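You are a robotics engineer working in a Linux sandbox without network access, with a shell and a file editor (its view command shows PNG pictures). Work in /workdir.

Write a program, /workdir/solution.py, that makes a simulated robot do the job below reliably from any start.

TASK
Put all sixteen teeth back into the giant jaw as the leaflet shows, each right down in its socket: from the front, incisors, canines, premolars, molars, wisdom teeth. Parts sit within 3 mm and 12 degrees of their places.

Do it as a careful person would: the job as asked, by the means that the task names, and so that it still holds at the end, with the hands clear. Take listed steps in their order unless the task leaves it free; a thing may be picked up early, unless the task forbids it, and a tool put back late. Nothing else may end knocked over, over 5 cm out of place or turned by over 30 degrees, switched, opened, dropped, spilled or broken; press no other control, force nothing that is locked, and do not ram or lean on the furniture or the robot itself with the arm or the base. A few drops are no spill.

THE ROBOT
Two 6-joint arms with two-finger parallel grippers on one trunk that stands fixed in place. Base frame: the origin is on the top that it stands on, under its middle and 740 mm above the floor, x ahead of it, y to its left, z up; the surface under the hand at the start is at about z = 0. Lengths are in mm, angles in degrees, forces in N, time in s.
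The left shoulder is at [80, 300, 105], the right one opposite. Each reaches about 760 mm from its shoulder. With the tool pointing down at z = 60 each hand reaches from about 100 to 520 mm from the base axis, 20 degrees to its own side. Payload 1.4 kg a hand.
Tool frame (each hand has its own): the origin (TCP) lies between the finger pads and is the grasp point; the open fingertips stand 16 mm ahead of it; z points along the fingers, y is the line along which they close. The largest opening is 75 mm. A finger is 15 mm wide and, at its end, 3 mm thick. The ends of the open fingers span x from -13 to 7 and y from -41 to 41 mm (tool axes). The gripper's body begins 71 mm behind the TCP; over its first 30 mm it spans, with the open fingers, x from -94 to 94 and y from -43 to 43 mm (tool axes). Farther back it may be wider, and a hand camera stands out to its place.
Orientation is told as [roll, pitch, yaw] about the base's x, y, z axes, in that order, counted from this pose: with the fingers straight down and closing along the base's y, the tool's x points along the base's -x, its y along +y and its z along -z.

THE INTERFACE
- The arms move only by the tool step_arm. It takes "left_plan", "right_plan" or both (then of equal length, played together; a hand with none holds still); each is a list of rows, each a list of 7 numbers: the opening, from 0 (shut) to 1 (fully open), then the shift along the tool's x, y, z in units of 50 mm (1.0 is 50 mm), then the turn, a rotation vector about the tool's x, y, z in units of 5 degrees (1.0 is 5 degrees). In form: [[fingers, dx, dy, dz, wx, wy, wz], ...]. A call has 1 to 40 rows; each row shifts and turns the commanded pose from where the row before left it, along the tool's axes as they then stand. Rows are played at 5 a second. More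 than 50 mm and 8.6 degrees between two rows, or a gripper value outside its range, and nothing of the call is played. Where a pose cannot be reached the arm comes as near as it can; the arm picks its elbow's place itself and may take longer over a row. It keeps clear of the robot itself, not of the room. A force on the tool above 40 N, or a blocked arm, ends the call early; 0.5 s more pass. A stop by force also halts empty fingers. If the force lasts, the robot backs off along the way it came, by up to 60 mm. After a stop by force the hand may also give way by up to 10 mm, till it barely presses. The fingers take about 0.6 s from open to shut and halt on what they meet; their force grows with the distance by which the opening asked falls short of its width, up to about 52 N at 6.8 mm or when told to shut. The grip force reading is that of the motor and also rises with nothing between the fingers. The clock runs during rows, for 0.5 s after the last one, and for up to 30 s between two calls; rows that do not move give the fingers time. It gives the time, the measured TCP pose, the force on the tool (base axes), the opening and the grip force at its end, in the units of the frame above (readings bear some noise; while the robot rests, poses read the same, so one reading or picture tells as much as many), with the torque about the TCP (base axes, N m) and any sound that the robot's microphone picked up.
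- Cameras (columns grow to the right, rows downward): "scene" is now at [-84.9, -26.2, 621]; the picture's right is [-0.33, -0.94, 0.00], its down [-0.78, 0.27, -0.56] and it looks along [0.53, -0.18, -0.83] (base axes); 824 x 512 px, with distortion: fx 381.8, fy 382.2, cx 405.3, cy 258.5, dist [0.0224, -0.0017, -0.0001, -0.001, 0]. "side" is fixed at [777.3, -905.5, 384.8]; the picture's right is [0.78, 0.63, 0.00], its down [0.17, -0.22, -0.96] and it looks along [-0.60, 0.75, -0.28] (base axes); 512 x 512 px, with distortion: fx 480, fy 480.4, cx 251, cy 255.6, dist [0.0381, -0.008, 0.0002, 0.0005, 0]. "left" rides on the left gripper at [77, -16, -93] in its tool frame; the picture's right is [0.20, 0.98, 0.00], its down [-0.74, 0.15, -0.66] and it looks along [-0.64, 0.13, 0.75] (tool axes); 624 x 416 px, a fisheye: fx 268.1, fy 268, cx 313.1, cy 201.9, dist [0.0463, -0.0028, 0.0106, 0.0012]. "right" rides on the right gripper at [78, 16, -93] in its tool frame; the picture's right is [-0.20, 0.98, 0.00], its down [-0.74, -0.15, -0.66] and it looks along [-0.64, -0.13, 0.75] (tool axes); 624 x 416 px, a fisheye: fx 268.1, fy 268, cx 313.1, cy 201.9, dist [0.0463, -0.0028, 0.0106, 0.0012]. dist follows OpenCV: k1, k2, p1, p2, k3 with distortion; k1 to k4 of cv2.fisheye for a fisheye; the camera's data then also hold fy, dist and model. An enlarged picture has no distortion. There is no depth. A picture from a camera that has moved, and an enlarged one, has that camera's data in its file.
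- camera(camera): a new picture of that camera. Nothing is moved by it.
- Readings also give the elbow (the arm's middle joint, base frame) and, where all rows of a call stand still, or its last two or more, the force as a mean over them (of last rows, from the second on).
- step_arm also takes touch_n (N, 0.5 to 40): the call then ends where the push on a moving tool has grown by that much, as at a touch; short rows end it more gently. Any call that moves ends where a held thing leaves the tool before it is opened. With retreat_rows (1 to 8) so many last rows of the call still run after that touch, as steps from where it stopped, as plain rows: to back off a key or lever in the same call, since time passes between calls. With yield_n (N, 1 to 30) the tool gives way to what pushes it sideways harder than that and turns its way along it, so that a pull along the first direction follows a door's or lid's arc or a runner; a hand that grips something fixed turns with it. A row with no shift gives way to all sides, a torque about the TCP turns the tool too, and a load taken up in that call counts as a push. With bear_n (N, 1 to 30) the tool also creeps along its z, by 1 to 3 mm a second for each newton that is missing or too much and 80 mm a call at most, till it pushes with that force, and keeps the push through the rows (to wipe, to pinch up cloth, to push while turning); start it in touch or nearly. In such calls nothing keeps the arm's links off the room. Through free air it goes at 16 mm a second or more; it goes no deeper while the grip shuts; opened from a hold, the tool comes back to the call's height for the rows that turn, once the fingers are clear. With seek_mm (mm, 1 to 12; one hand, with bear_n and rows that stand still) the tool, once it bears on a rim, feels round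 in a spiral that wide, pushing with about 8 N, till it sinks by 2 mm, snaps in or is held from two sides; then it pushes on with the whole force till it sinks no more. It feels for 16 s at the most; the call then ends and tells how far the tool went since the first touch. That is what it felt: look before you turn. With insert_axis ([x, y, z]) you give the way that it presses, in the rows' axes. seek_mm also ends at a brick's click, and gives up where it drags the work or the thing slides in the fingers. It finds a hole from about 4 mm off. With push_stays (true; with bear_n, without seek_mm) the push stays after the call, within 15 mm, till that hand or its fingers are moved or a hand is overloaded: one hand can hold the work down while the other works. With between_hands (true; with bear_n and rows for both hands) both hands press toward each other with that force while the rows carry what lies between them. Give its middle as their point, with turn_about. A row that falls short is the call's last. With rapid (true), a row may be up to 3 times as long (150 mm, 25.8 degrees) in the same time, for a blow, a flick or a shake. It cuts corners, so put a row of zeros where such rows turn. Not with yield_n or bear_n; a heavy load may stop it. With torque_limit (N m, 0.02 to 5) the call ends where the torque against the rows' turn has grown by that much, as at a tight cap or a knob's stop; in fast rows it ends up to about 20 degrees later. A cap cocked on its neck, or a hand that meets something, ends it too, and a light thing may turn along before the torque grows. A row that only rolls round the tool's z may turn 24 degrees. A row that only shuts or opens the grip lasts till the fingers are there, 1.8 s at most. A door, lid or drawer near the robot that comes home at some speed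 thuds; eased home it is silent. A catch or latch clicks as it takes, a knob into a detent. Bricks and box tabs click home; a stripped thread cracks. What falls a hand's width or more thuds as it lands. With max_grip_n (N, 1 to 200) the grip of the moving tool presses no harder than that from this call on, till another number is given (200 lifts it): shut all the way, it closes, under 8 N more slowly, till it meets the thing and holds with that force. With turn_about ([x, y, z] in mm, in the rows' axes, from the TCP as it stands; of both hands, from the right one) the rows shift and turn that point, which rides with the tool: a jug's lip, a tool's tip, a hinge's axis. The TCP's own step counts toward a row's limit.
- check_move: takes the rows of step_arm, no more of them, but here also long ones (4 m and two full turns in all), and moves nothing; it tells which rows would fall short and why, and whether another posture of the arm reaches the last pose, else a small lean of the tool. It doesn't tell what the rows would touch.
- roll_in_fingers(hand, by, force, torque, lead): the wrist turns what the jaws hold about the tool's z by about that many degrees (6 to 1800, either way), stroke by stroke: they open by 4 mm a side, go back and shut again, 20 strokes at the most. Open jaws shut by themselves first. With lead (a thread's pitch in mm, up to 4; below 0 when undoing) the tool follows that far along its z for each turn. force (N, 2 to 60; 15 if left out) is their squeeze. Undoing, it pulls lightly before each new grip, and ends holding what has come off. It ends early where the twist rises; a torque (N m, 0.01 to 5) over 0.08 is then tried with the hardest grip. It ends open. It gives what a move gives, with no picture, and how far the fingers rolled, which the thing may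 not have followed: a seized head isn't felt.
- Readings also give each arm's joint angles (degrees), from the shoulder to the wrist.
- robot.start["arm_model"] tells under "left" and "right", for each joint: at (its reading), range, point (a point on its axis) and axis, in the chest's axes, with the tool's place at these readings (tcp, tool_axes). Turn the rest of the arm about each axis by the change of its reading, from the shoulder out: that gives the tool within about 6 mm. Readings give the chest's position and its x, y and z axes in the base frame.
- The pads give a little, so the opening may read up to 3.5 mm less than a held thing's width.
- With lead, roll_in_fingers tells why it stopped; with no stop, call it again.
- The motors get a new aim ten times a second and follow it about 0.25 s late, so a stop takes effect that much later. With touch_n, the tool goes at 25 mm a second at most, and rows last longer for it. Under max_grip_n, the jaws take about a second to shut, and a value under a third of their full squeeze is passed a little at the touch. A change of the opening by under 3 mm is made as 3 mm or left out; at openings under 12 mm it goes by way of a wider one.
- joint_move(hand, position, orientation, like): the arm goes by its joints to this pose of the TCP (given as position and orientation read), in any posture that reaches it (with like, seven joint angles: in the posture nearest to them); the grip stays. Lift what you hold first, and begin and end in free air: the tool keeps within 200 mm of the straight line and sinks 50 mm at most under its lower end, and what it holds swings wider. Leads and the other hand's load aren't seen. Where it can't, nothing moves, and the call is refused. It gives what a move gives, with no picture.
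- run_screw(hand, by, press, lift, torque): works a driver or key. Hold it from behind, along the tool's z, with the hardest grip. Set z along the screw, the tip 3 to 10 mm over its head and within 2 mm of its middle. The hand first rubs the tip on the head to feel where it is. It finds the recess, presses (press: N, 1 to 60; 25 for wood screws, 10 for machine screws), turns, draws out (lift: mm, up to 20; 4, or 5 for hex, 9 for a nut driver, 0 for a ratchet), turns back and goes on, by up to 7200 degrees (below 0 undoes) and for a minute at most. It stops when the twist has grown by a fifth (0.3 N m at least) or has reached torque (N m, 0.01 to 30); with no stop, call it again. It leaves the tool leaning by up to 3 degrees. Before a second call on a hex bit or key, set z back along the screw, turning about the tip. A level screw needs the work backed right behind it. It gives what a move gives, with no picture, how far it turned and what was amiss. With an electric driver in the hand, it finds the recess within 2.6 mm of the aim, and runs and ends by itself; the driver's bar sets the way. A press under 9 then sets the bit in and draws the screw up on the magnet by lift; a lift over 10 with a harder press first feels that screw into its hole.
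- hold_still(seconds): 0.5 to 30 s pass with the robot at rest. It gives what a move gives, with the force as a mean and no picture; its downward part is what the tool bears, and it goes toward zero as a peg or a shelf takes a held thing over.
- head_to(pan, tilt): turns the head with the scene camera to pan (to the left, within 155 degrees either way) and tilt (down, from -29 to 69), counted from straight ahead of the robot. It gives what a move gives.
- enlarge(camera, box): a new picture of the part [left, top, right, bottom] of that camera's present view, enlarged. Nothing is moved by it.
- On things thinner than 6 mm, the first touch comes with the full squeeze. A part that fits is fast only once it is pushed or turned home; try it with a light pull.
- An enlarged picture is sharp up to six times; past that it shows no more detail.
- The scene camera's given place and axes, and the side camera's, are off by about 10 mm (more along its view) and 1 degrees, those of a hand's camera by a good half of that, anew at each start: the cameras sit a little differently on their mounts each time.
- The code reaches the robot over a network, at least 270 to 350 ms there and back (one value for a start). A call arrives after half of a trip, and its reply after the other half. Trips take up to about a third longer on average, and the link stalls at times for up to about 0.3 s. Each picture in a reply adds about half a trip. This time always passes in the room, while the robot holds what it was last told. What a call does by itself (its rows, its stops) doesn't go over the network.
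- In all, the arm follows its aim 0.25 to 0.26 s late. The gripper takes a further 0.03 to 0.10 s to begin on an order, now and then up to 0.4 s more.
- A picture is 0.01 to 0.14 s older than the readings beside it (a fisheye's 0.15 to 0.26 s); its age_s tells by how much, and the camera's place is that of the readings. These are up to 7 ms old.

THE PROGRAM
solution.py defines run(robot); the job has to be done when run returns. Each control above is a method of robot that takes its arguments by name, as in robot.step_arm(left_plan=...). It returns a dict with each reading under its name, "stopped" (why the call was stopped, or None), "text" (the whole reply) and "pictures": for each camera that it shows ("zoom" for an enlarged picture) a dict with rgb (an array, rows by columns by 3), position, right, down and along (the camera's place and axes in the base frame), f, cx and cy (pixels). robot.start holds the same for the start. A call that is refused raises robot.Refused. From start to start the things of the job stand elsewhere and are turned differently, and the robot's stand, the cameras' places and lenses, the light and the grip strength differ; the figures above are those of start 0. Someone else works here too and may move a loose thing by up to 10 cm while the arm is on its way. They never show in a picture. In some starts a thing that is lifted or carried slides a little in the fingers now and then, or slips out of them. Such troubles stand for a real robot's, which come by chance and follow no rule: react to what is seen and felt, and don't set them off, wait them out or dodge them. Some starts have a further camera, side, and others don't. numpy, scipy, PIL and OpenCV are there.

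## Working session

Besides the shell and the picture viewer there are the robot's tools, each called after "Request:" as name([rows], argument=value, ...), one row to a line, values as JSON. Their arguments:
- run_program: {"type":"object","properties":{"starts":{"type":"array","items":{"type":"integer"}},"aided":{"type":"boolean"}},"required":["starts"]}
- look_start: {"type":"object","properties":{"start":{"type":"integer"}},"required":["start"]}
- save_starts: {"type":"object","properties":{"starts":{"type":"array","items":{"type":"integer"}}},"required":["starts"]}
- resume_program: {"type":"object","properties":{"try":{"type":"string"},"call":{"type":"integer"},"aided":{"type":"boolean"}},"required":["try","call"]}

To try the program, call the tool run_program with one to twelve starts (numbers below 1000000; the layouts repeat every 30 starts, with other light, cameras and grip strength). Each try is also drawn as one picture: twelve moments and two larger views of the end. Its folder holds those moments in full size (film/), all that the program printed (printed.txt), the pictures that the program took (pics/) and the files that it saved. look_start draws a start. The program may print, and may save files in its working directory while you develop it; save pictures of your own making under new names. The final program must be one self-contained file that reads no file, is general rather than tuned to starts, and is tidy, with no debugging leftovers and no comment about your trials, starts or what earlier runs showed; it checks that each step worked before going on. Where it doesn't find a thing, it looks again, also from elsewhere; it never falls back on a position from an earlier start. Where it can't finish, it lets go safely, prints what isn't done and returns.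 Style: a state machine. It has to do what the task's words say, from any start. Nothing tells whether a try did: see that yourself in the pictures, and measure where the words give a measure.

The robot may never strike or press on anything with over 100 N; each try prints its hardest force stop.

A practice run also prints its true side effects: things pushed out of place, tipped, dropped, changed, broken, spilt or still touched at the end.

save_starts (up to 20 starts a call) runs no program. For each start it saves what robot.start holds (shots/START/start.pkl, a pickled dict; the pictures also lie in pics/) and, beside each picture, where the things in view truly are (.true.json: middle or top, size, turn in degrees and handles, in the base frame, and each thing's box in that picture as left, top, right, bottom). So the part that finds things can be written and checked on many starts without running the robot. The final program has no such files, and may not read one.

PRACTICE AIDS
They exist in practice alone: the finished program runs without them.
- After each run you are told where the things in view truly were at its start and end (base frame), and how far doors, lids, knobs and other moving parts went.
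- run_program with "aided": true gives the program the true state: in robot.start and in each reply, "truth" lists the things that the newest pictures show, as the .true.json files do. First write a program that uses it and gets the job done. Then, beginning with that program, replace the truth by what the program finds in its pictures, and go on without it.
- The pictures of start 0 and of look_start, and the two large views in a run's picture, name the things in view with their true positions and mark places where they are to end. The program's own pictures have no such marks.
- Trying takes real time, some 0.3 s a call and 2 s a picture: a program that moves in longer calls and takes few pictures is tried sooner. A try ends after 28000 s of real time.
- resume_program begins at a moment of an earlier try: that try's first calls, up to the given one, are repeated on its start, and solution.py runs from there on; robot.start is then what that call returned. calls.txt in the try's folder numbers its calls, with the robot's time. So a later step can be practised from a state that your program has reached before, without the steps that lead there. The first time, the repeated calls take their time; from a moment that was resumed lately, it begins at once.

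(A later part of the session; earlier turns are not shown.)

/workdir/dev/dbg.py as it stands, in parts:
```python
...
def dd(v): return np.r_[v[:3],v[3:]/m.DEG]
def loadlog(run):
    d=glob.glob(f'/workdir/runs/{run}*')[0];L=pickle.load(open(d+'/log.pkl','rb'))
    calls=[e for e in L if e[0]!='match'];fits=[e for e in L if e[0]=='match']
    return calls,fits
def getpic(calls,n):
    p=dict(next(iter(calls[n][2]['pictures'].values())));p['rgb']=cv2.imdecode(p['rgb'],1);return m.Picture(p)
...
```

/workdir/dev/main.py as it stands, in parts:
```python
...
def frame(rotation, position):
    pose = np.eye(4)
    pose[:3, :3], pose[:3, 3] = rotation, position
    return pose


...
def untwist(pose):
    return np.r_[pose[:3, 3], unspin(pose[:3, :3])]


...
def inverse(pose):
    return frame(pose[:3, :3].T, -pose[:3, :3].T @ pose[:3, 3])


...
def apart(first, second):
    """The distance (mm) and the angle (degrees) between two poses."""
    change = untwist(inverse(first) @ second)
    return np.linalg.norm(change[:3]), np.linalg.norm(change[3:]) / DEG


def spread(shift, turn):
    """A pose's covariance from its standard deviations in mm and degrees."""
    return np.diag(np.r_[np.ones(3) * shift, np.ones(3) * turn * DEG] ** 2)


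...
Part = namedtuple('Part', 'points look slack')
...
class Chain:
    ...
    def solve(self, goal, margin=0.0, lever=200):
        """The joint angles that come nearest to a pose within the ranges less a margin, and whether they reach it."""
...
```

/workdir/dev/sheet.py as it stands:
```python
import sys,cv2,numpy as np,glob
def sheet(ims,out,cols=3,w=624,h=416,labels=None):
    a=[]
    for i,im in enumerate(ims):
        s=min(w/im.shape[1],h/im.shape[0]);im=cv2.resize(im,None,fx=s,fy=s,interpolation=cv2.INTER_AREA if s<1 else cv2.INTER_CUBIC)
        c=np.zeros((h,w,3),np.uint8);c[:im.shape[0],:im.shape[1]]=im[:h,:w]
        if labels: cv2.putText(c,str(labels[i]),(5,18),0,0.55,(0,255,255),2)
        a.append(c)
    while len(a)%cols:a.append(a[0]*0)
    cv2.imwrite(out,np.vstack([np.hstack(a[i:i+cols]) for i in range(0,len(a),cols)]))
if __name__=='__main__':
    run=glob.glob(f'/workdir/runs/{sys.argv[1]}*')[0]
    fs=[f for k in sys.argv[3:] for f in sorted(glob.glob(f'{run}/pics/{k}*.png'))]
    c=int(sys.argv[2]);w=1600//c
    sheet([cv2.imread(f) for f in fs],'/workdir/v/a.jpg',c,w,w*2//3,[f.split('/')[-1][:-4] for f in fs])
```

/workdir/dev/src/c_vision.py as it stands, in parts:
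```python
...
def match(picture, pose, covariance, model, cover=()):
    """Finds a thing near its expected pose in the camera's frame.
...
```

```bash
cd /workdir/dev; cat src/h_job.py
```

```text
# ----------------------------------------------------------------------------------------- the job

WIDE_VIEW = (158, 5, 468, 315)
HELD_VIEW = (228, 75, 398, 245)
FINGER_VIEW = (183, 45, 443, 305)
PARKING = {'left': placed(150, 480, 150, 40) @ DOWNWARD, 'right': placed(170, -590, 150, -50) @ DOWNWARD}
GRIP_FORCE = 25
TOUCH = 14
HEADROOM = 12.0
MOST_TROUBLES = 30


class Trouble(Exception):
    """A step did not work out."""


class Job:
    """The state machine: each state is a method that does one step, checks it and names the next."""

    def __init__(self, robot):
        self.robot = robot
        self.arms = [Arm(robot, 'right'), Arm(robot, 'left')]
        self.parked = set()
        self.jaw, self.racks, self.estimator = None, [], None
        self.table = Holder(np.eye(4))
        self.tooth = self.hop = self.held = None
        self.troubles, self.given_up = 0, set()

    def run(self):
        state = self.survey
        while state:
            try:
                state = state()
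            except Trouble as trouble:
                print('Trouble:', trouble)
                self.troubles += 1
                state = self.recover if self.estimator and self.troubles < MOST_TROUBLES else self.finish

    # Moving

    def holders(self):
        return [self.jaw, *self.racks, self.table]

    def relief(self, without=None):
        return relief_of(self.jaw, self.holders(), without)

    def park(self, arm):
        if arm not in self.parked:
            spot = PARKING[arm.name]
            if arm.move(raised(arm.aim, max(spot[2, 3] - arm.pose[2, 3], 0)), spot) or not arm.aim_known:
                arm.jump(spot)
            if apart(arm.pose, spot)[0] < 40:
                self.parked.add(arm)

    def travel(self, arm, goal):
        """Takes the tool, with what it holds, over all teeth to a true pose."""
        for other in self.arms:
            if other is not arm:
                self.park(other)
        self.parked.discard(arm)
        load = box([0], [0], [18]) if self.held is None else apply(self.held, self.tooth.kind.points)
        relief, hand = self.relief(self.tooth if self.held is not None else None), hand_points(arm.opening)
        start = self.estimator.tool(arm)
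        for height in range(40, 200, 8):
            ends = [raised(pose, max(height - apply(pose, load)[:, 2].min(), 0)) for pose in (start, goal)]
            way = [ends[0]] + arm.chain.line(*ends, 15)
            if all(relief.gap(apply(pose, box((-12, 0, 12), (-12, 0, 12), [0])[:, None] + load[::7]).reshape(-1, 3)) > HEADROOM
                   and relief.gap(apply(pose, hand)) > 3 for pose in way):
                break
        up, over, down = (self.estimator.reading(arm, pose) for pose in (*ends, goal))
        stopped = arm.move(up, over, down) if arm.aim_known else arm.move(up, over) or 'aim unknown'
        if stopped and (self.held is None or self.grip_holds(arm)):
            stopped = arm.jump(arm.chain.within_reach(raised(over, 10))) or arm.move(down)
        if stopped:
            raise Trouble(f'the {arm.name} arm was stopped on its way: {stopped}')

    def glide(self, arm, goal, **options):
        return arm.glide(self.estimator.reading(arm, goal), **options)

    def over_site(self, height):
        """The tool's pose at which the held tooth stands so high over its seat."""
        return raised(in_base(self.hop.site), height) @ inverse(self.held)

    def off_seat(self):
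        """The held tooth's pose, counted from its seat."""
        return inverse(in_base(self.hop.site)) @ self.estimator.tool(self.hop.arm) @ self.held

    # Seeing and feeling

    def camera(self, arm):
        return self.estimator.tool(arm) @ arm.mount

    def hand_parts(self, arm):
        """The fingers and what they hold, in the camera's frame."""
        behind, before = arm.fingers()
        load = [] if self.held is None else moved(self.held, self.tooth.parts())
        return moved(inverse(arm.mount), behind + load + before)

    def locate(self, arm, picture, holder, without=None):
        """Corrects the arm's estimate by what the picture shows of a holder; tells whether it could."""
        expected = self.estimator.expect(arm, holder)
        found = match(picture, *expected[:2], lambda view: holder.parts(view, without), self.hand_parts(arm))
        if found.support < 0.55 or found.found.sum() < 40:
            return False
        self.estimator.learn(arm, holder, expected, found)
        return True

    def teeth_before(self, camera, tooth, pose):
        """The other teeth's crowns that are nearer to a camera than this one, in the camera's frame."""
        reach = np.linalg.norm((pose - camera)[:2, 3])
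        return [Part(apply(inverse(camera) @ in_base(other), other.kind.crown), None, 0)
                for holder in self.holders() for other in holder.teeth()
                if other is not tooth and np.linalg.norm((in_base(other) - camera)[:2, 3]) < reach]

    def see_standing(self, picture, camera, tooth, shift, turn, cover=()):
        """Renews the pose of a tooth in a site; tells whether it was there."""
        cover = self.teeth_before(camera, tooth, in_base(tooth)) + list(cover)
        found = fit_crown(picture, inverse(camera) @ in_base(tooth), tooth.kind, shift, turn, cover)
        if found.support < 0.45 or found.found.sum() < 10 or picture.whiteness(found.pose, tooth.kind.crown, cover) < 0.85:
            return False
        tooth.pose = inverse(tooth.holder.pose) @ camera @ found.pose
        return True

    def see_held(self, arm, picture, fresh=False):
        """Renews the pose of the tooth in the fingers; tells whether it was there."""
        behind, before = arm.fingers()
        tool = inverse(arm.mount)
        pinch = placed(*apply(self.held, [0, 0, self.tooth.kind.waist]))
        cover = self.teeth_before(self.camera(arm), self.tooth, self.estimator.tool(arm) @ self.held) + moved(tool, before)
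        best = None
        for shift, turn in ((0.3, 0.7), (1, 3), (3, 9), (6, 22))[fresh:]:
            play = spread(np.array([shift, 0.4, shift]), np.array([min(0.6 * turn, 4), turn, min(0.6 * turn, 4)]))
            found = match(picture, tool @ self.held, carried(play, inverse(pinch) @ self.held),
                          lambda view: moved(inverse(view) @ tool, covers(behind)) + self.tooth.parts(), cover)
            if not best or found.support > best.support + 0.08:
                best = found
            if best.support > 0.85:
                break
        if best.support < 0.55:
            return False
        self.held = arm.mount @ best.pose
        return True

    def grip_holds(self, arm):
        return -6 < arm.width - grip_width(self.tooth.kind, inverse(self.held)) < 3

    # States

    def survey(self):
        """Finds the jaw, the racks and the teeth with the head camera."""
        for arm in self.arms:
            self.park(arm)
        pan, dip = self.robot.start['head pan, tilt']
        for head in ((pan, dip), (-15, 58), (10, 58), (-40, 58)):
            self.robot.head_to(pan=head[0], tilt=head[1])
            scene = Picture(self.robot.camera(camera='scene')['pictures']['scene'])

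            def enlarged(holder):
                corners = apply(holder.pose, box((-120, 120), (-125, 125), [0]))
                return Picture(self.robot.enlarge(camera='scene', box=view_box(scene, corners))['pictures']['zoom'])

            for jaw in map(Jaw, jaw_places(scene)):
                if not self.jaw and fit_holder(enlarged(jaw), jaw, 8, 4).support > 0.5:
                    self.jaw = jaw
            for rack in map(Rack, rack_places(scene)):
                fresh = all(apart(rack.pose, other.pose)[0] > 130 for other in self.racks)
                if fresh and sum(len(other.teeth()) for other in self.racks) < 16 and survey_rack(enlarged(rack), rack):
                    self.racks.append(rack)
            if self.jaw and sum(len(rack.teeth()) for rack in self.racks) >= 16:
                break
        if not self.jaw or not self.racks:
            raise Trouble('the jaw or the racks were not found')
        self.estimator = Estimator(self.arms, [self.jaw, *self.racks])
        return self.calibrate

    def calibrate(self):
        """Finds where each camera sits on its hand, then how far each arm's readings are off."""
        for arm in self.arms:
            arm.set_fingers(FULL_OPENING)
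            picture = arm.look(FINGER_VIEW)
            told = inverse(arm.told_mount)
            found = match(picture, told, carried(spread(5.5, 0.4), told), lambda view: sum(arm.fingers(), []))
            if found.support < 0.5:
                raise Trouble(f'the {arm.name} fingers were not recognised')
            arm.mount = inverse(found.pose)
        for arm in self.arms[::-1]:
            for holder in [self.jaw, *self.racks]:
                bearing = arm.chain.bearing(holder.pose[:3, 3])
                if np.linalg.norm(holder.pose[:2, 3] - arm.chain.points[0, :2]) < 400:
                    for swing in (0, -50, 50):
                        self.travel(arm, placed(*holder.pose[:2, 3], 125, bearing + swing, -10) @ DOWNWARD)
                        self.locate(arm, arm.look(WIDE_VIEW), holder)
        return self.choose

    def choose(self):
        """Takes the frontmost socket that lacks its tooth and finds a tooth and a way for it."""
        socket = next((site for site in self.jaw.sites if not site.done() and site not in self.given_up), None)
        if not socket:
            return self.finish
        teeth = [socket.tooth] if socket.tooth else [tooth for holder in self.holders() for tooth in holder.teeth()
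                                                     if tooth.kind is socket.kind and not (tooth.site and tooth.site.done())]
        stops = [site for rack in self.racks for site in rack.sites if site.kind and not site.tooth and takes(site, socket.kind)]
        stops.sort(key=lambda site: apart(in_base(site), in_base(socket))[0])
        best, self.hop = np.inf, None
        for tooth in teeth:
            across = apply(inverse(self.jaw.pose), in_base(tooth)[:3, 3])[1] * socket.pose[1, 3] < 0
            cost, hop = Planner(self.estimator, self.arms, self.relief(tooth), tooth).route(socket, stops)
            if cost + 1.5 * across < best:
                best, self.tooth, self.hop = cost + 1.5 * across, tooth, hop
        if self.hop:
            return self.approach
        self.given_up.add(socket)
        return self.choose

    def approach(self):
        """Brings the open fingers down round the crown."""
        arm, grip, _ = self.hop
        tooth = self.tooth
        arm.opening = grip_width(tooth.kind, grip) + SPARE_OPENING
        self.travel(arm, raised(in_base(tooth) @ grip, tooth.kind.height + 6))
        for height in (12, 0):
            picture = arm.look(WIDE_VIEW)
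            if not self.locate(arm, picture, tooth.holder):
                raise Trouble('the rack was not recognised')
            if not self.see_standing(picture, self.camera(arm), tooth, np.array([1, 1, 0.5]), np.array([1, 1, 3]),
                                     self.hand_parts(arm)):
                raise Trouble(f'the {tooth.kind.name} was not in its place')
            foot = in_base(tooth)[:3, 3]
            goal = placed(*foot[:2], max(foot[2], in_base(tooth.site)[2, 3]), heading(in_base(tooth))) @ grip
            if self.glide(arm, raised(goal, height), touch_n=TOUCH, tries=0 if height else 3, reach=9 if not height else 12):
                self.glide(arm, raised(goal, height), touch_n=TOUCH, tries=1)
        if apart(self.estimator.tool(arm), goal)[0] > 4:
            raise Trouble(f'the fingers did not get round the {tooth.kind.name}')
        return self.grasp

    def grasp(self):
        """Shuts the fingers and draws the root straight out."""
        arm, tooth = self.hop.arm, self.tooth
        arm.ease()
        arm.set_fingers(0, rows=7, max_grip_n=GRIP_FORCE)
        tool = self.estimator.tool(arm)
        self.held = inverse(tool) @ in_base(tooth)
        self.held[1, 3] -= apply(self.held, [0, 0, tooth.kind.waist])[1]
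        if not self.grip_holds(arm):
            self.held = None
            raise Trouble(f'the {tooth.kind.name} was not gripped')
        tooth.site.tooth = tooth.site = None
        self.glide(arm, raised(tool, ROOT + 6), tries=0, reach=18)
        if not self.grip_holds(arm) or not self.see_held(arm, arm.look(HELD_VIEW), fresh=True):
            raise Trouble(f'the {tooth.kind.name} did not come along')
        return self.carry

    def carry(self):
        arm, _, site = self.hop
        tallest = max([0] + [tooth.kind.height for tooth in site.holder.teeth() if apart(tooth.pose, site.pose)[0] < 45])
        self.travel(arm, self.over_site(ROOT + tallest + HEADROOM))
        if not self.grip_holds(arm):
            raise Trouble(f'the {self.tooth.kind.name} was lost on the way')
        return self.align

    def align(self):
        """Brings the root's tip just over the mouth of the site."""
        arm, _, site = self.hop
        for _ in range(6):
            picture = arm.look(WIDE_VIEW)
            if not self.grip_holds(arm) or not self.see_held(arm, picture):
                raise Trouble(f'the {self.tooth.kind.name} was not seen in the fingers')
            located, off = self.locate(arm, picture, site.holder), self.off_seat()
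            if located and ROOT - 3 < off[2, 3] < ROOT + 8 and np.linalg.norm(off[:2, 3]) < 2 and tilt(off) < 2.5:
                return self.insert
            if np.linalg.norm(off[:2, 3]) > 3:
                self.glide(arm, self.over_site(max(off[2, 3], ROOT + 4)), tries=0)
            self.glide(arm, self.over_site(ROOT + 4), touch_n=TOUCH, tries=0, reach=16)
        raise Trouble(f'the {self.tooth.kind.name} could not be brought over its place')

    def insert(self):
        """Lowers the tooth to its seat and lets go."""
        arm, _, site = self.hop
        tooth = self.tooth
        for height, options in ((13, dict(tolerance=0.7)), (0.5, dict(tries=1))):
            if self.glide(arm, self.over_site(height), touch_n=TOUCH, reach=6, **options):
                self.glide(arm, self.over_site(height), touch_n=TOUCH, reach=6, tries=0)
        arm.ease()
        if self.grip_holds(arm) and self.off_seat()[2, 3] > 14:
            raise Trouble(f'the {tooth.kind.name} did not go in')
        self.held = None
        arm.set_fingers(grip_width(tooth.kind, self.hop.grip) + RELEASE_OPENING, rows=4)
        site.take(tooth)
        self.glide(arm, raised(self.estimator.tool(arm), tooth.kind.height + 4), tries=0, reach=40)
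        return self.check

    def check(self):
        """Sees whether the tooth sits right down."""
        arm, tooth = self.hop.arm, self.tooth
        picture = arm.look(WIDE_VIEW)
        self.locate(arm, picture, tooth.holder, without=tooth)
        if not self.see_standing(picture, self.camera(arm), tooth, np.array([0.7, 0.7, 4]), np.array([1.5, 1.5, 3]),
                                 self.hand_parts(arm)):
            raise Trouble(f'the {tooth.kind.name} was not seen in its place')
        return self.choose

    def recover(self):
        """Goes on with a tooth that is still in the fingers; otherwise clears the view."""
        if self.hop:
            arm = self.hop.arm
            arm.look(WIDE_VIEW)
            self.robot.camera(camera=arm.name)
            if self.held is not None and self.grip_holds(arm):
                self.glide(arm, raised(self.estimator.tool(arm), 30), tries=0, reach=16)
                return self.carry
            self.held = None
            arm.set_fingers(max(arm.width + RELEASE_OPENING, 30))
            self.glide(arm, raised(self.estimator.tool(arm), 35), tries=0, reach=40)
            self.park(arm)
            self.robot.camera(camera='scene')
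            self.robot.enlarge(camera='scene', box=[200, 60, 640, 360])
        return self.choose

    def finish(self):
        for arm in self.arms:
            self.park(arm)
        return None


def run(robot):
    Job(robot).run()
```

View /workdir/start0/pics/000_scene.png

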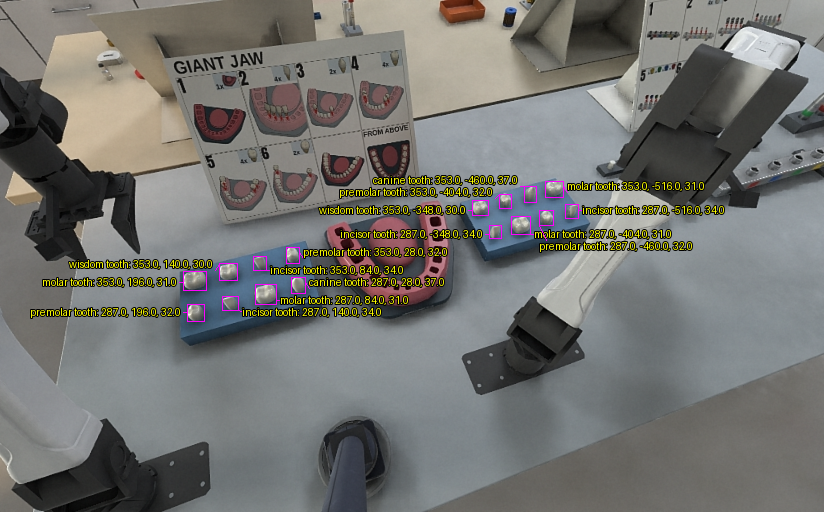

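```bash
cd /workdir/dev; cat dbg.py p2.py rep.sh ed.py ov.py; ls ../runs; ls ../runs/012_start7 | head -20
```

```text
import cv2, numpy as np, pickle, glob, json
import main as m
from sheet import sheet
np.set_printoptions(suppress=True,precision=2,linewidth=170)
def show(pic,*fits,gamma=.7,label=None):
    im=(255*(pic.rgb[...,::-1]/255)**gamma).astype(np.uint8).copy()
    for pose,parts,cover in fits:
        o=pic.trace(pose,parts+m.moved(m.inverse(pose),m.covers(cover)))
        if not len(o.part):continue
        off,cl=pic.edges(o,parts,2)
        for u,d,c in zip(o.pixels,off,cl):
            cv2.circle(im,tuple(np.round(u*8).astype(int)),6,(0,255,0) if c>.5 and abs(d)<1.2 else (0,200,255) if c>.5 else (0,0,255),-1,cv2.LINE_AA,3)
    if label:cv2.putText(im,label,(5,im.shape[0]-8),0,.6,(0,255,255),2)
    return im
def undistort(p,f,centre,size):
    import geo
    U,V=np.meshgrid(np.arange(size[0])+.5,np.arange(size[1])+.5)
    mp=(geo.proj_c(p,np.stack([(U-centre[0])/f,(V-centre[1])/f,U*0+1],-1))-.5).astype(np.float32)
    return dict(rgb=cv2.remap(p['rgb'],mp[...,0],mp[...,1],cv2.INTER_CUBIC),f=f,cx=centre[0],cy=centre[1],**{k:p[k] for k in ('position','right','down','along')})
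def dd(v): return np.r_[v[:3],v[3:]/m.DEG]
def loadlog(run):
    d=glob.glob(f'/workdir/runs/{run}*')[0];L=pickle.load(open(d+'/log.pkl','rb'))
    calls=[e for e in L if e[0]!='match'];fits=[e for e in L if e[0]=='match']
    return calls,fits
def getpic(calls,n):
    p=dict(next(iter(calls[n][2]['pictures'].values())));p['rgb']=cv2.imdecode(p['rgb'],1);return m.Picture(p)
def crop(im,c,r,k=3):
    x,y=int(c[0]),int(c[1]);im=cv2.copyMakeBorder(im,r,r,r,r,0)
    return cv2.resize(im[y:y+2*r,x:x+2*r],None,fx=k,fy=k,interpolation=cv2.INTER_CUBIC)
from dbg import *
import time
class R: start=pickle.load(open('/workdir/shots/0/start.pkl','rb'))
def world():
    arms=[m.Arm(R,'right'),m.Arm(R,'left')]
    jaw=m.Jaw(m.placed(300,-160,47));racks=[m.Rack(m.placed(320,112,33.4)),m.Rack(m.placed(320,-432,33.4))]
    K={k.name[:3]:k for k in m.KINDS}
    for r,ks in zip(racks,(['can','mol','inc','pre','pre','inc','wis','mol'],['inc','pre','mol','inc','mol','can','pre','wis'])):
        for s,k in zip(r.sites,ks): s.kind=K[k];s.tooth=m.Tooth(K[k],r,s.pose);s.tooth.site=s
    return arms,jaw,racks,m.Estimator(arms,[jaw]+racks)
if __name__=='__main__':
  rng=np.random.default_rng(1)
  for trial in range(12):
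    arms,jaw,racks,est=world();out=[];t0=time.time()
    if trial:
        for a in arms: est.state[est.slots[a][:6]]=rng.normal(0,1.5*m.DEG,6)
    for socket in jaw.sites:
        while not socket.tooth:
            res=[]
            for t in [t for r in racks for t in r.teeth() if t.kind is socket.kind]:
                stops=[s for r in racks for s in r.sites if not s.tooth and m.takes(s,t.kind)]
                c,h=m.Planner(est,arms,m.relief_of(jaw,[jaw]+racks,t),t).route(socket,stops)
                side=m.apply(m.inverse(jaw.pose),m.in_base(t)[:3,3])[1]*socket.pose[1,3]
                res.append((c+(side<0)*1.5,t,h))
            c,t,h=min(res,key=lambda r:r[0])
            if not h: out.append('FAIL');socket.tooth=m.Tooth(socket.kind,jaw,socket.pose);socket.tooth.site=socket;break
            out.append(f"{'*' if h.site is not socket else ''}{h.arm.name[0]}{180-m.tilt(h.grip):.0f}:{c:.1f}")
            t.site.tooth=None;t.site=h.site;h.site.tooth=t;t.holder=h.site.holder;t.pose=h.site.pose
    print(' '.join(out),round(time.time()-t0))
#!/bin/bash
# troubles only
for r in "$@"; do for d in /workdir/runs/$r*; do echo "## $d: $(grep -c 'check ->' $d/log.txt) checks"; grep -E "STOP [a-zA-Z]|PRINT|JUMP|END|Traceback|Error" $d/log.txt | cut -c1-170 | head -${N:-8}; done; done
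def sub(p,*pairs):
    p='/workdir/dev/src/'+[f for f in sorted(__import__('os').listdir('/workdir/dev/src')) if f.startswith(p)][0]
    s=open(p).read()
    for a,b in zip(pairs[::2],pairs[1::2]):
        assert s.count(a)==1,(s.count(a),a)
        s=s.replace(a,b)
    open(p,'w').write(s)
import sys,glob,cv2
from sheet import sheet
run=glob.glob(f'/workdir/runs/{sys.argv[1]}*')[0];c=int(sys.argv[2]);fs=sorted(glob.glob(run+'/ov/*.jpg'));sel=[]
for a in sys.argv[3:]:
    lo,hi=(a.split('-')+[a])[:2];sel+=[f for f in fs if int(lo)<=int(f[-8:-4])<=int(hi)]
w=min(824,1872//c);sheet([cv2.imread(f) for f in sel[:20]],'/workdir/v/a.jpg',c,w,min(w,624))
002_start1
004_start0
005_start0
006_start0
007_start3
008_start0
009_start0
010_start0
011_start1
011_start2
011_start4
011_start5
012_start1
012_start2
012_start4
012_start5
012_start6
012_start7
calls.txt
film
film.png
log.pkl
log.txt
ov
pics
printed.txt
solution.py
```

```bash
cd /workdir/dev; cat t2.py; cat > t3.py <<'E'
from dbg import *
import sys
from scipy.spatial.transform import Rotation
rows=[]
for run in sys.argv[1:]:
    calls,fits=loadlog(run);mount={};last={}
    mv={}
    for n,(name,k,r) in enumerate(calls):
        if name=='enlarge' and k['camera'] in('left','right'):
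            a=k['camera'];p=r['pictures']['zoom']
            pose=m.frame(Rotation.from_matrix(np.array([p['right'],p['down'],p['along']],float).T).as_matrix(),p['position'])
            if a not in mount:mount[a]=m.inverse(last[a])@pose
            t=pose@m.inverse(mount[a]);mv[n]=(a,)+m.apart(t,last[a])+(len(calls[n-1][1].get(a+'_plan',[])),)
        for a in('left','right'):
            if a+'_position' in r: last[a]=m.frame(Rotation.from_euler('xyz',r[a+'_orientation'],degrees=True).as_matrix(),r[a+'_position'])@m.DOWNWARD
    for _,k,r in fits:
        if k['who']=='locate':
            d=m.untwist(m.inverse(k['pose'])@r['pose']);ma=d@np.linalg.solve(k['cov'],d)
            rows.append((run,k['n'],*mv[k['n']],ma,np.linalg.norm(d[:3]),r['support']))
A=np.array([r[3:] for r in rows]);print(len(A),'moved pct',np.percentile(A[:,0],[50,90,99,100]),'maha',np.percentile(A[:,3],[50,90,99,100]),'sup',np.percentile(A[:,5],[0,1,10,50]))
for r in sorted(rows,key=lambda r:-r[6])[:14]:print(r[:3],np.array(r[3:]))
print();
for r in sorted(rows,key=lambda r:-r[3])[:8]:print(r[:3],np.array(r[3:]))
E
python t3.py 012_start1 012_start2 012_start4 012_start5 012_start6 012_start7
```

```text
from dbg import *
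import sys
for d in sorted(glob.glob(f'/workdir/runs/{sys.argv[1]}*')):
    run=d.split('/')[-1];C,F=loadlog(run);rows=[]
    for e in F:
        a=e[1];n=a['n'];ch=dd(m.untwist(m.inverse(a['pose'])@e[2]['pose']))
        if a['who']=='see_held' and e[2]['support']>.55 and (np.linalg.norm(ch[:3])>2.5 or np.linalg.norm(ch[3:])>5): print(run,n,'HELD',ch,round(e[2]['support'],2))
        if a['who']=='locate' and n>31 and C[n-1][0]=='step_arm':
            arm=C[n][1]['camera'];p=C[n][2]['pictures']['zoom']
            def cam(k):
                from scipy.spatial.transform import Rotation as Ro
                r=C[k][2];return m.frame(Ro.from_euler('xyz',r[arm+'_orientation'],degrees=True).as_matrix(),r[arm+'_position'])@m.DOWNWARD
            rows.append((n,arm,m.apply(m.inverse(cam(n-1)),p['position']),ch,np.sqrt(np.diag(a['cov']))[:3],e[2]['support']))
    for arm in ('left','right'):
        R=[r for r in rows if r[1]==arm]
        if not R:continue
        med=np.median([r[2] for r in R],axis=0);mv=np.array([np.linalg.norm(r[2]-med) for r in R]);inn=np.array([np.linalg.norm(r[3][:3]) for r in R])
        print(run,arm,len(R),'moved pct',np.percentile(mv,[50,90,100]),'innov',np.percentile(inn,[50,90,100]),'minsup',round(min(r[5] for r in R),2))
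        for r,a,b in zip(R,mv,inn):
            if a>1.5 or b>4.5:print('     ',r[0],'moved',round(a,1),r[3],r[4])
567 moved pct [0.52 1.16 1.83 2.47] maha [ 0.96  4.04 23.3  96.63] sup [0.25 0.8  0.88 0.95]
('012_start7', 549, 'right') [ 1.86  0.3  19.   96.63 10.31  0.97]
('012_start6', 476, 'right') [ 0.49  0.21  3.   66.97  3.36  0.81]
('012_start1', 475, 'left') [ 1.6   0.15  2.   29.87  2.04  0.78]
('012_start6', 473, 'right') [ 0.39  0.19 19.   26.96  4.65  0.92]
('012_start5', 320, 'left') [ 1.06  0.12  2.   26.04  1.74  0.97]
('012_start1', 337, 'left') [ 1.82  0.2   2.   24.01  1.76  0.86]
('012_start1', 72, 'right') [ 1.07  0.16  3.   22.94  2.16  0.88]
('012_start5', 317, 'left') [ 0.96  0.12 10.   18.27  6.31  0.98]
('012_start7', 552, 'right') [ 1.4   0.23  3.   18.14  1.83  0.25]
('012_start4', 431, 'left') [ 0.86  0.1   4.   16.42  1.4   0.93]
('012_start2', 475, 'left') [ 0.39  0.05 17.   15.46  5.    0.94]
('012_start1', 69, 'right') [ 1.03  0.19 37.   13.81  7.49  0.93]
('012_start2', 68, 'right') [ 1.15  0.18 36.   13.67 10.1   0.9 ]
('012_start6', 59, 'right') [ 0.47  0.16 15.   12.11  7.29  0.9 ]

('012_start1', 468, 'left') [ 2.47  0.2  17.    0.9   0.41  0.87]
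('012_start2', 13, 'left') [ 2.37  0.28 21.    3.21 13.88  0.96]
('012_start4', 56, 'right') [ 1.93  0.14 14.    6.96  7.74  0.87]
('012_start1', 478, 'left') [1.9  0.16 3.   1.62 0.48 0.81]
('012_start1', 322, 'left') [1.86 0.17 4.   0.94 0.46 0.92]
('012_start7', 549, 'right') [ 1.86  0.3  19.   96.63 10.31  0.97]
('012_start1', 337, 'left') [ 1.82  0.2   2.   24.01  1.76  0.86]
('012_start1', 526, 'right') [1.75 0.17 7.   2.28 0.92 0.96]
```

```bash
cd /workdir/dev; awk -F'[][]' '{split($2,a," "); if (a[1]>=545 && a[1]<=556) print}' ../runs/012_start7/log.txt | cut -c1-230; echo; awk -F'[][]' '{split($2,a," "); if (a[1]>=470 && a[1]<=484) print}' ../runs/012_start6/log.txt | cut -c1-230; python - <<'E'
from dbg import *
C,F=loadlog('012_start7')
for n in range(546,553):print(n,C[n][0],C[n][2].get('time_s'),C[n][2].get('right_joint angles'),[p.get('age_s') for p in C[n][2]['pictures'].values()],C[n][2].get('right_wrist_force'))
C,F=loadlog('012_start6')
for n in range(471,480):print(n,C[n][0],C[n][2].get('time_s'),C[n][2].get('right_joint angles'),[p.get('age_s') for p in C[n][2]['pictures'].values()],C[n][2].get('right_wrist_force'))
E
```

```text
[ 545  959.0]       play r 4 pos [ 372.2 -255.    62.1] lag [ 0.2 -1.  -3. ] F [-0.8, -0.5, 0.7] w 35.9 0.0 
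[ 546  961.3]       play r 7 pos [ 372.  -254.6   81.8] lag [-0.  -0.6 -7.3] F [-0.6, 0.2, -0.1] w 35.9 0.1 
[ 546  961.3]     glide 1 calls, off [-0.2  0.4 -4.2] 0.5 
[ 546  961.3] insert -> check 0.1s 
[ 547  961.3]    locate: sup 0.97 n 180 d [-0.23  0.04 -0.03 -0.01 -0.    0.  ] sd [0.8 0.7 0.9 0.3 0.3 0.2] -> [0.3 0.2 0.7 0.3 0.3 0.2] 0.1s
[ 547  961.3]    see_standing: sup 0.86 n 43 d [-0.05  0.13 -0.15  0.12 -0.05  0.49] sd [0.7 0.7 4.  1.5 1.5 3. ] -> [0.6 0.2 0.5 1.3 1.4 1.5] 0.1s
[ 547  961.3] check -> choose 0.3s seat [-0.05  0.13 -0.15  0.12 -0.05  0.49] TRUE wisdo [375.0, -253.0, 44.0] yaw -7.0 tilt 0 foot 21.0
[ 547  961.3] choose -> approach 0.3s =========== wisdom tooth [363. 149.  33.] -> [391. -58.  46.] right turn 180 lean 25
[ 548  967.0]       play r 19 pos [362.9 118.3  72. ] lag [ 3.  -2.3 -3.7] F [4.0, 4.5, 1.0] w 42.9 0.0 
[ 549  967.0]    locate: sup 0.97 n 416 d [-9.51  1.12  3.81  0.26 -0.2   0.34] sd [1.1 1.1 1.1 0.3 0.3 0.3] -> [0.1 0.2 0.2 0.1 0.1 0.1] 0.2s
[ 549  967.0]    see_standing: sup 0.85 n 56 d [ 0.11 -0.07  0.05  0.07  0.26 -0.49] sd [1.  1.  0.5 1.  1.  3. ] -> [0.5 0.2 0.4 0.9 0.9 1.8] 0.1s
[ 550  969.3]       play r 3 pos [356.3 120.7  64.9] lag [ 2.4 -1.8 -8.5] F [0.7, 1.0, 0.2] w 42.9 0.0 
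[ 551  970.7]       play r 3 pos [348.8 123.4  65.6] lag [ 1.  -0.2 -7.6] F [3.9, 4.0, 1.8] w 42.9 0.1 
[ 551  970.7]     glide 2 calls, off [-1.4  1.8 -0. ] 0.6 
[ 552  970.7]    locate: sup 0.25 n 486 d [ 1.46 -0.58 -0.94 -0.18 -0.07 -0.06] sd [0.5 0.5 0.5 0.1 0.2 0.1] -> [0.2 0.2 0.3 0.1 0.1 0.1] 0.0s
[ 552  970.7] PRINT Trouble: the rack was not recognised
[ 555  973.8]       play r 3 pos [348.4 122.1  63.8] lag [ 0.6 -1.5 -9.4] F [0.3, -0.1, 0.3] w 52.0 0.0 
[ 556  976.6]       play r 10 pos [347.3 123.9 101.2] lag [-0.6  0.2 -7.1] F [-1.7, -2.5, -0.8] w 52.0 0.1 
[ 556  976.6]     glide 1 calls, off [-1.2  1.7  2.3] 1.1 

[ 470  832.9]       play r 8 pos [ 371.9 -256.3   80.8] lag [ 0.1 -0.7 -0.6] F [-1.6, -0.2, -1.6] w 36.0 0.1 
[ 470  832.9]     glide 1 calls, off [-0.1 -0.4 -4.5] 0.4 
[ 470  832.9] insert -> check 0.0s 
[ 471  832.9]    locate: sup 0.93 n 161 d [ 0.31 -0.32 -0.33 -0.01 -0.06 -0.01] sd [0.8 0.7 0.9 0.3 0.3 0.2] -> [0.4 0.2 0.6 0.3 0.2 0.2] 0.1s
[ 471  832.9]    see_standing: sup 0.77 n 46 d [-0.2   0.46  0.55 -0.2  -0.26 -0.21] sd [0.7 0.7 4.  1.5 1.5 3. ] -> [0.6 0.2 0.4 1.3 1.4 1.5] 0.1s
[ 471  832.9] check -> choose 0.2s seat [-0.2   0.46  0.55 -0.2  -0.26 -0.21] TRUE wisdo [376.0, -253.0, 44.0] yaw -7.0 tilt 0 foot 21.0
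[ 471  832.9] choose -> approach 0.2s =========== wisdom tooth [367. 145.  35.] -> [394. -63.  46.] right turn 180 lean 25
[ 472  838.4]       play r 19 pos [360.7 116.4  80.5] lag [ 2.9 -2.3  1.6] F [1.1, 1.0, 0.7] w 42.8 0.1 
[ 473  838.4]    locate: sup 0.92 n 469 d [-1.72 -2.18  3.72  0.27 -0.28 -0.56] sd [1.1 1.1 1.1 0.3 0.3 0.3] -> [0.1 0.1 0.1 0.1 0.1 0.1] 0.2s
[ 473  838.4]    see_standing: sup 0.77 n 70 d [ 0.16 -0.04  0.04  0.04  0.28 -0.58] sd [1.  1.  0.5 1.  1.  3. ] -> [0.4 0.2 0.4 0.9 0.9 1.7] 0.1s
[ 474  840.7]       play r 3 pos [358.4 117.2  71.7] lag [ 2.9 -1.1 -1.6] F [0.9, 1.2, -0.3] w 42.8 0.1 
[ 475  842.1]       play r 3 pos [355.6 116.3  69.1] lag [ 2.5 -0.8 -0.8] F [1.2, 0.4, 1.0] w 42.8 0.0 
[ 475  842.1]     glide 2 calls, off [-0.3  0.5 -0.1] 0.6 
[ 476  842.1]    locate: sup 0.81 n 470 d [ 1.58  2.09 -2.1  -0.15  0.01  0.32] sd [0.4 0.5 0.5 0.2 0.2 0.1] -> [0.1 0.1 0.1 0.1 0.1 0.1] 0.0s
[ 476  842.1]    see_standing: sup 0.72 n 69 d [ 0.09 -0.04 -0.06 -0.02  0.22 -1.22] sd [1.  1.  0.5 1.  1.  3. ] -> [0.5 0.2 0.3 0.9 0.9 1.7] 0.1s
[ 477  844.2]       play r 3 pos [355.6 117.2  64.6] lag [ 1.4 -0.9  1.8] F [-0.3, -0.3, 0.2] w 42.8 0.1 
[ 478  845.8]       play r 4 pos [358.  118.7  59.5] lag [ 2.  -0.7  5.7] F [-1.1, -0.9, 0.3] w 42.8 0.0 
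[ 479  847.0]       play r 2 pos [357.5 118.6  54.8] lag [ 1.9 -0.6  4.3] F [-1.8, -2.2, -0.5] w 42.8 0.1 
[ 479  847.0]     glide 3 calls, off [-0.   0.1  0.1] 0.2 
[ 479  847.0] approach -> grasp 0.6s 
[ 480  850.3]       play r 7 pos [357.8 118.3  52.7] lag [ 2.2 -0.9  2.2] F [-1.2, -0.4, 0.0] w 25.9 22.5 
[ 481  852.1]       play r 5 pos [357.6 118.6  71.2] lag [ 2.2 -0.3  4.8] F [-1.8, -1.8, -0.9] w 25.9 21.6 
[ 482  854.0]       play r 5 pos [357.9 117.6  84.1] lag [ 2.7 -0.7  3.5] F [-1.0, -1.5, -0.9] w 25.9 22.0 
[ 482  854.0]     glide 2 calls, off [ 0.5 -0.2 -0.5] 0.6 
[ 483  854.0]    see_held: sup 0.78 n 176 d [ 0.63 -0.09 -0.34 -0.21 -0.95  0.32] sd [1.1 0.5 1.  1.8 3.  1.8] -> [0.4 0.1 0.3 0.4 0.5 1.1] 0.1s
[ 483  854.0]    see_held: sup 0.78 n 174 d [ 0.68 -0.1  -0.3  -0.24 -0.96  0.52] sd [3.3 0.7 3.  4.  9.  4. ] -> [0.4 0.1 0.3 0.4 0.5 1.4] 0.1s
[ 483  854.0]    see_held: sup 0.78 n 174 d [ 0.69 -0.1  -0.3  -0.24 -0.97  0.51] sd [ 6.8  0.7  6.   4.  22.   4. ] -> [0.4 0.1 0.3 0.4 0.5 1.4] 0.1s
[ 483  854.0] grasp -> carry 0.4s held vs plan [ 0.4  -0.16  1.63 -0.68  0.12  0.63] w 25.9 TRUE wisdo [353.0, 142.0, 60.0] yaw -90.0 tilt 0 foot 37.0
[ 484  859.0]       play r 16 pos [374.8 -79.7 121.6] lag [-0.   0.7 -0.6] F [0.0, 1.1, -0.2] w 25.9 21.6 
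[ 484  859.0] carry -> align 0.0s 
546 step_arm 961.3 [8.7, 9.5, 0.0, 103.2, 56.8, 95.0, 16.2] [] [-0.6, 0.2, -0.1]
547 enlarge None None [0.199] None
548 step_arm 967.0 [52.1, 57.2, 0.0, 31.4, 75.5, 75.6, -34.0] [] [4.0, 4.5, 1.0]
549 enlarge None None [0.174] None
550 step_arm 969.3 [52.8, 55.1, 0.0, 37.0, 72.1, 75.4, -34.0] [] [0.7, 1.0, 0.2]
551 step_arm 970.7 [53.7, 53.2, 0.0, 40.4, 70.1, 75.7, -33.5] [] [3.9, 4.0, 1.8]
552 enlarge None None [0.181] None
471 enlarge None None [0.21] None
472 step_arm 838.4 [51.7, 57.2, 0.0, 29.5, 77.5, 74.1, -33.3] [] [1.1, 1.0, 0.7]
473 enlarge None None [0.209] None
474 step_arm 840.7 [51.9, 55.7, 0.0, 34.4, 74.3, 73.8, -33.6] [] [0.9, 1.2, -0.3]
475 step_arm 842.1 [52.3, 52.5, 0.0, 41.1, 70.0, 74.7, -33.0] [] [1.2, 0.4, 1.0]
476 enlarge None None [0.24] None
477 step_arm 844.2 [52.4, 52.4, 0.0, 42.2, 68.9, 75.2, -32.1] [] [-0.3, -0.3, 0.2]
478 step_arm 845.8 [52.4, 52.9, 0.0, 42.5, 67.8, 75.6, -31.5] [] [-1.1, -0.9, 0.3]
479 step_arm 847.0 [52.5, 52.7, 0.0, 43.9, 66.8, 75.6, -31.5] [] [-1.8, -2.2, -0.5]
```

```bash
cd /workdir/dev; python ov.py 012_start7 2 549 552; python - <<'E'
from dbg import *
C,F=loadlog('012_start7')
for _,k,r in F:
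    if k['who']=='locate' and k['n'] in(549,552):
        pic=getpic(C,k['n']);parts=[m.Part(p.astype(float),l,s) for p,l,s in k['parts']];cover=[m.Part(p.astype(float),None,0) for p in k['cover']]
        f=m.match(pic,k['pose'],k['cov']+m.spread(6,1.5),lambda v:parts,cover)
        print(k['n'],f.support,dd(m.untwist(m.inverse(k['pose'])@f.pose)))
E
```

```text
549 0.9718549575403826 [-9.56  1.09  3.85  0.28 -0.33  0.32]
552 0.9674403139578593 [ 5.55 -0.25 -1.36 -0.09  0.   -0.22]
```

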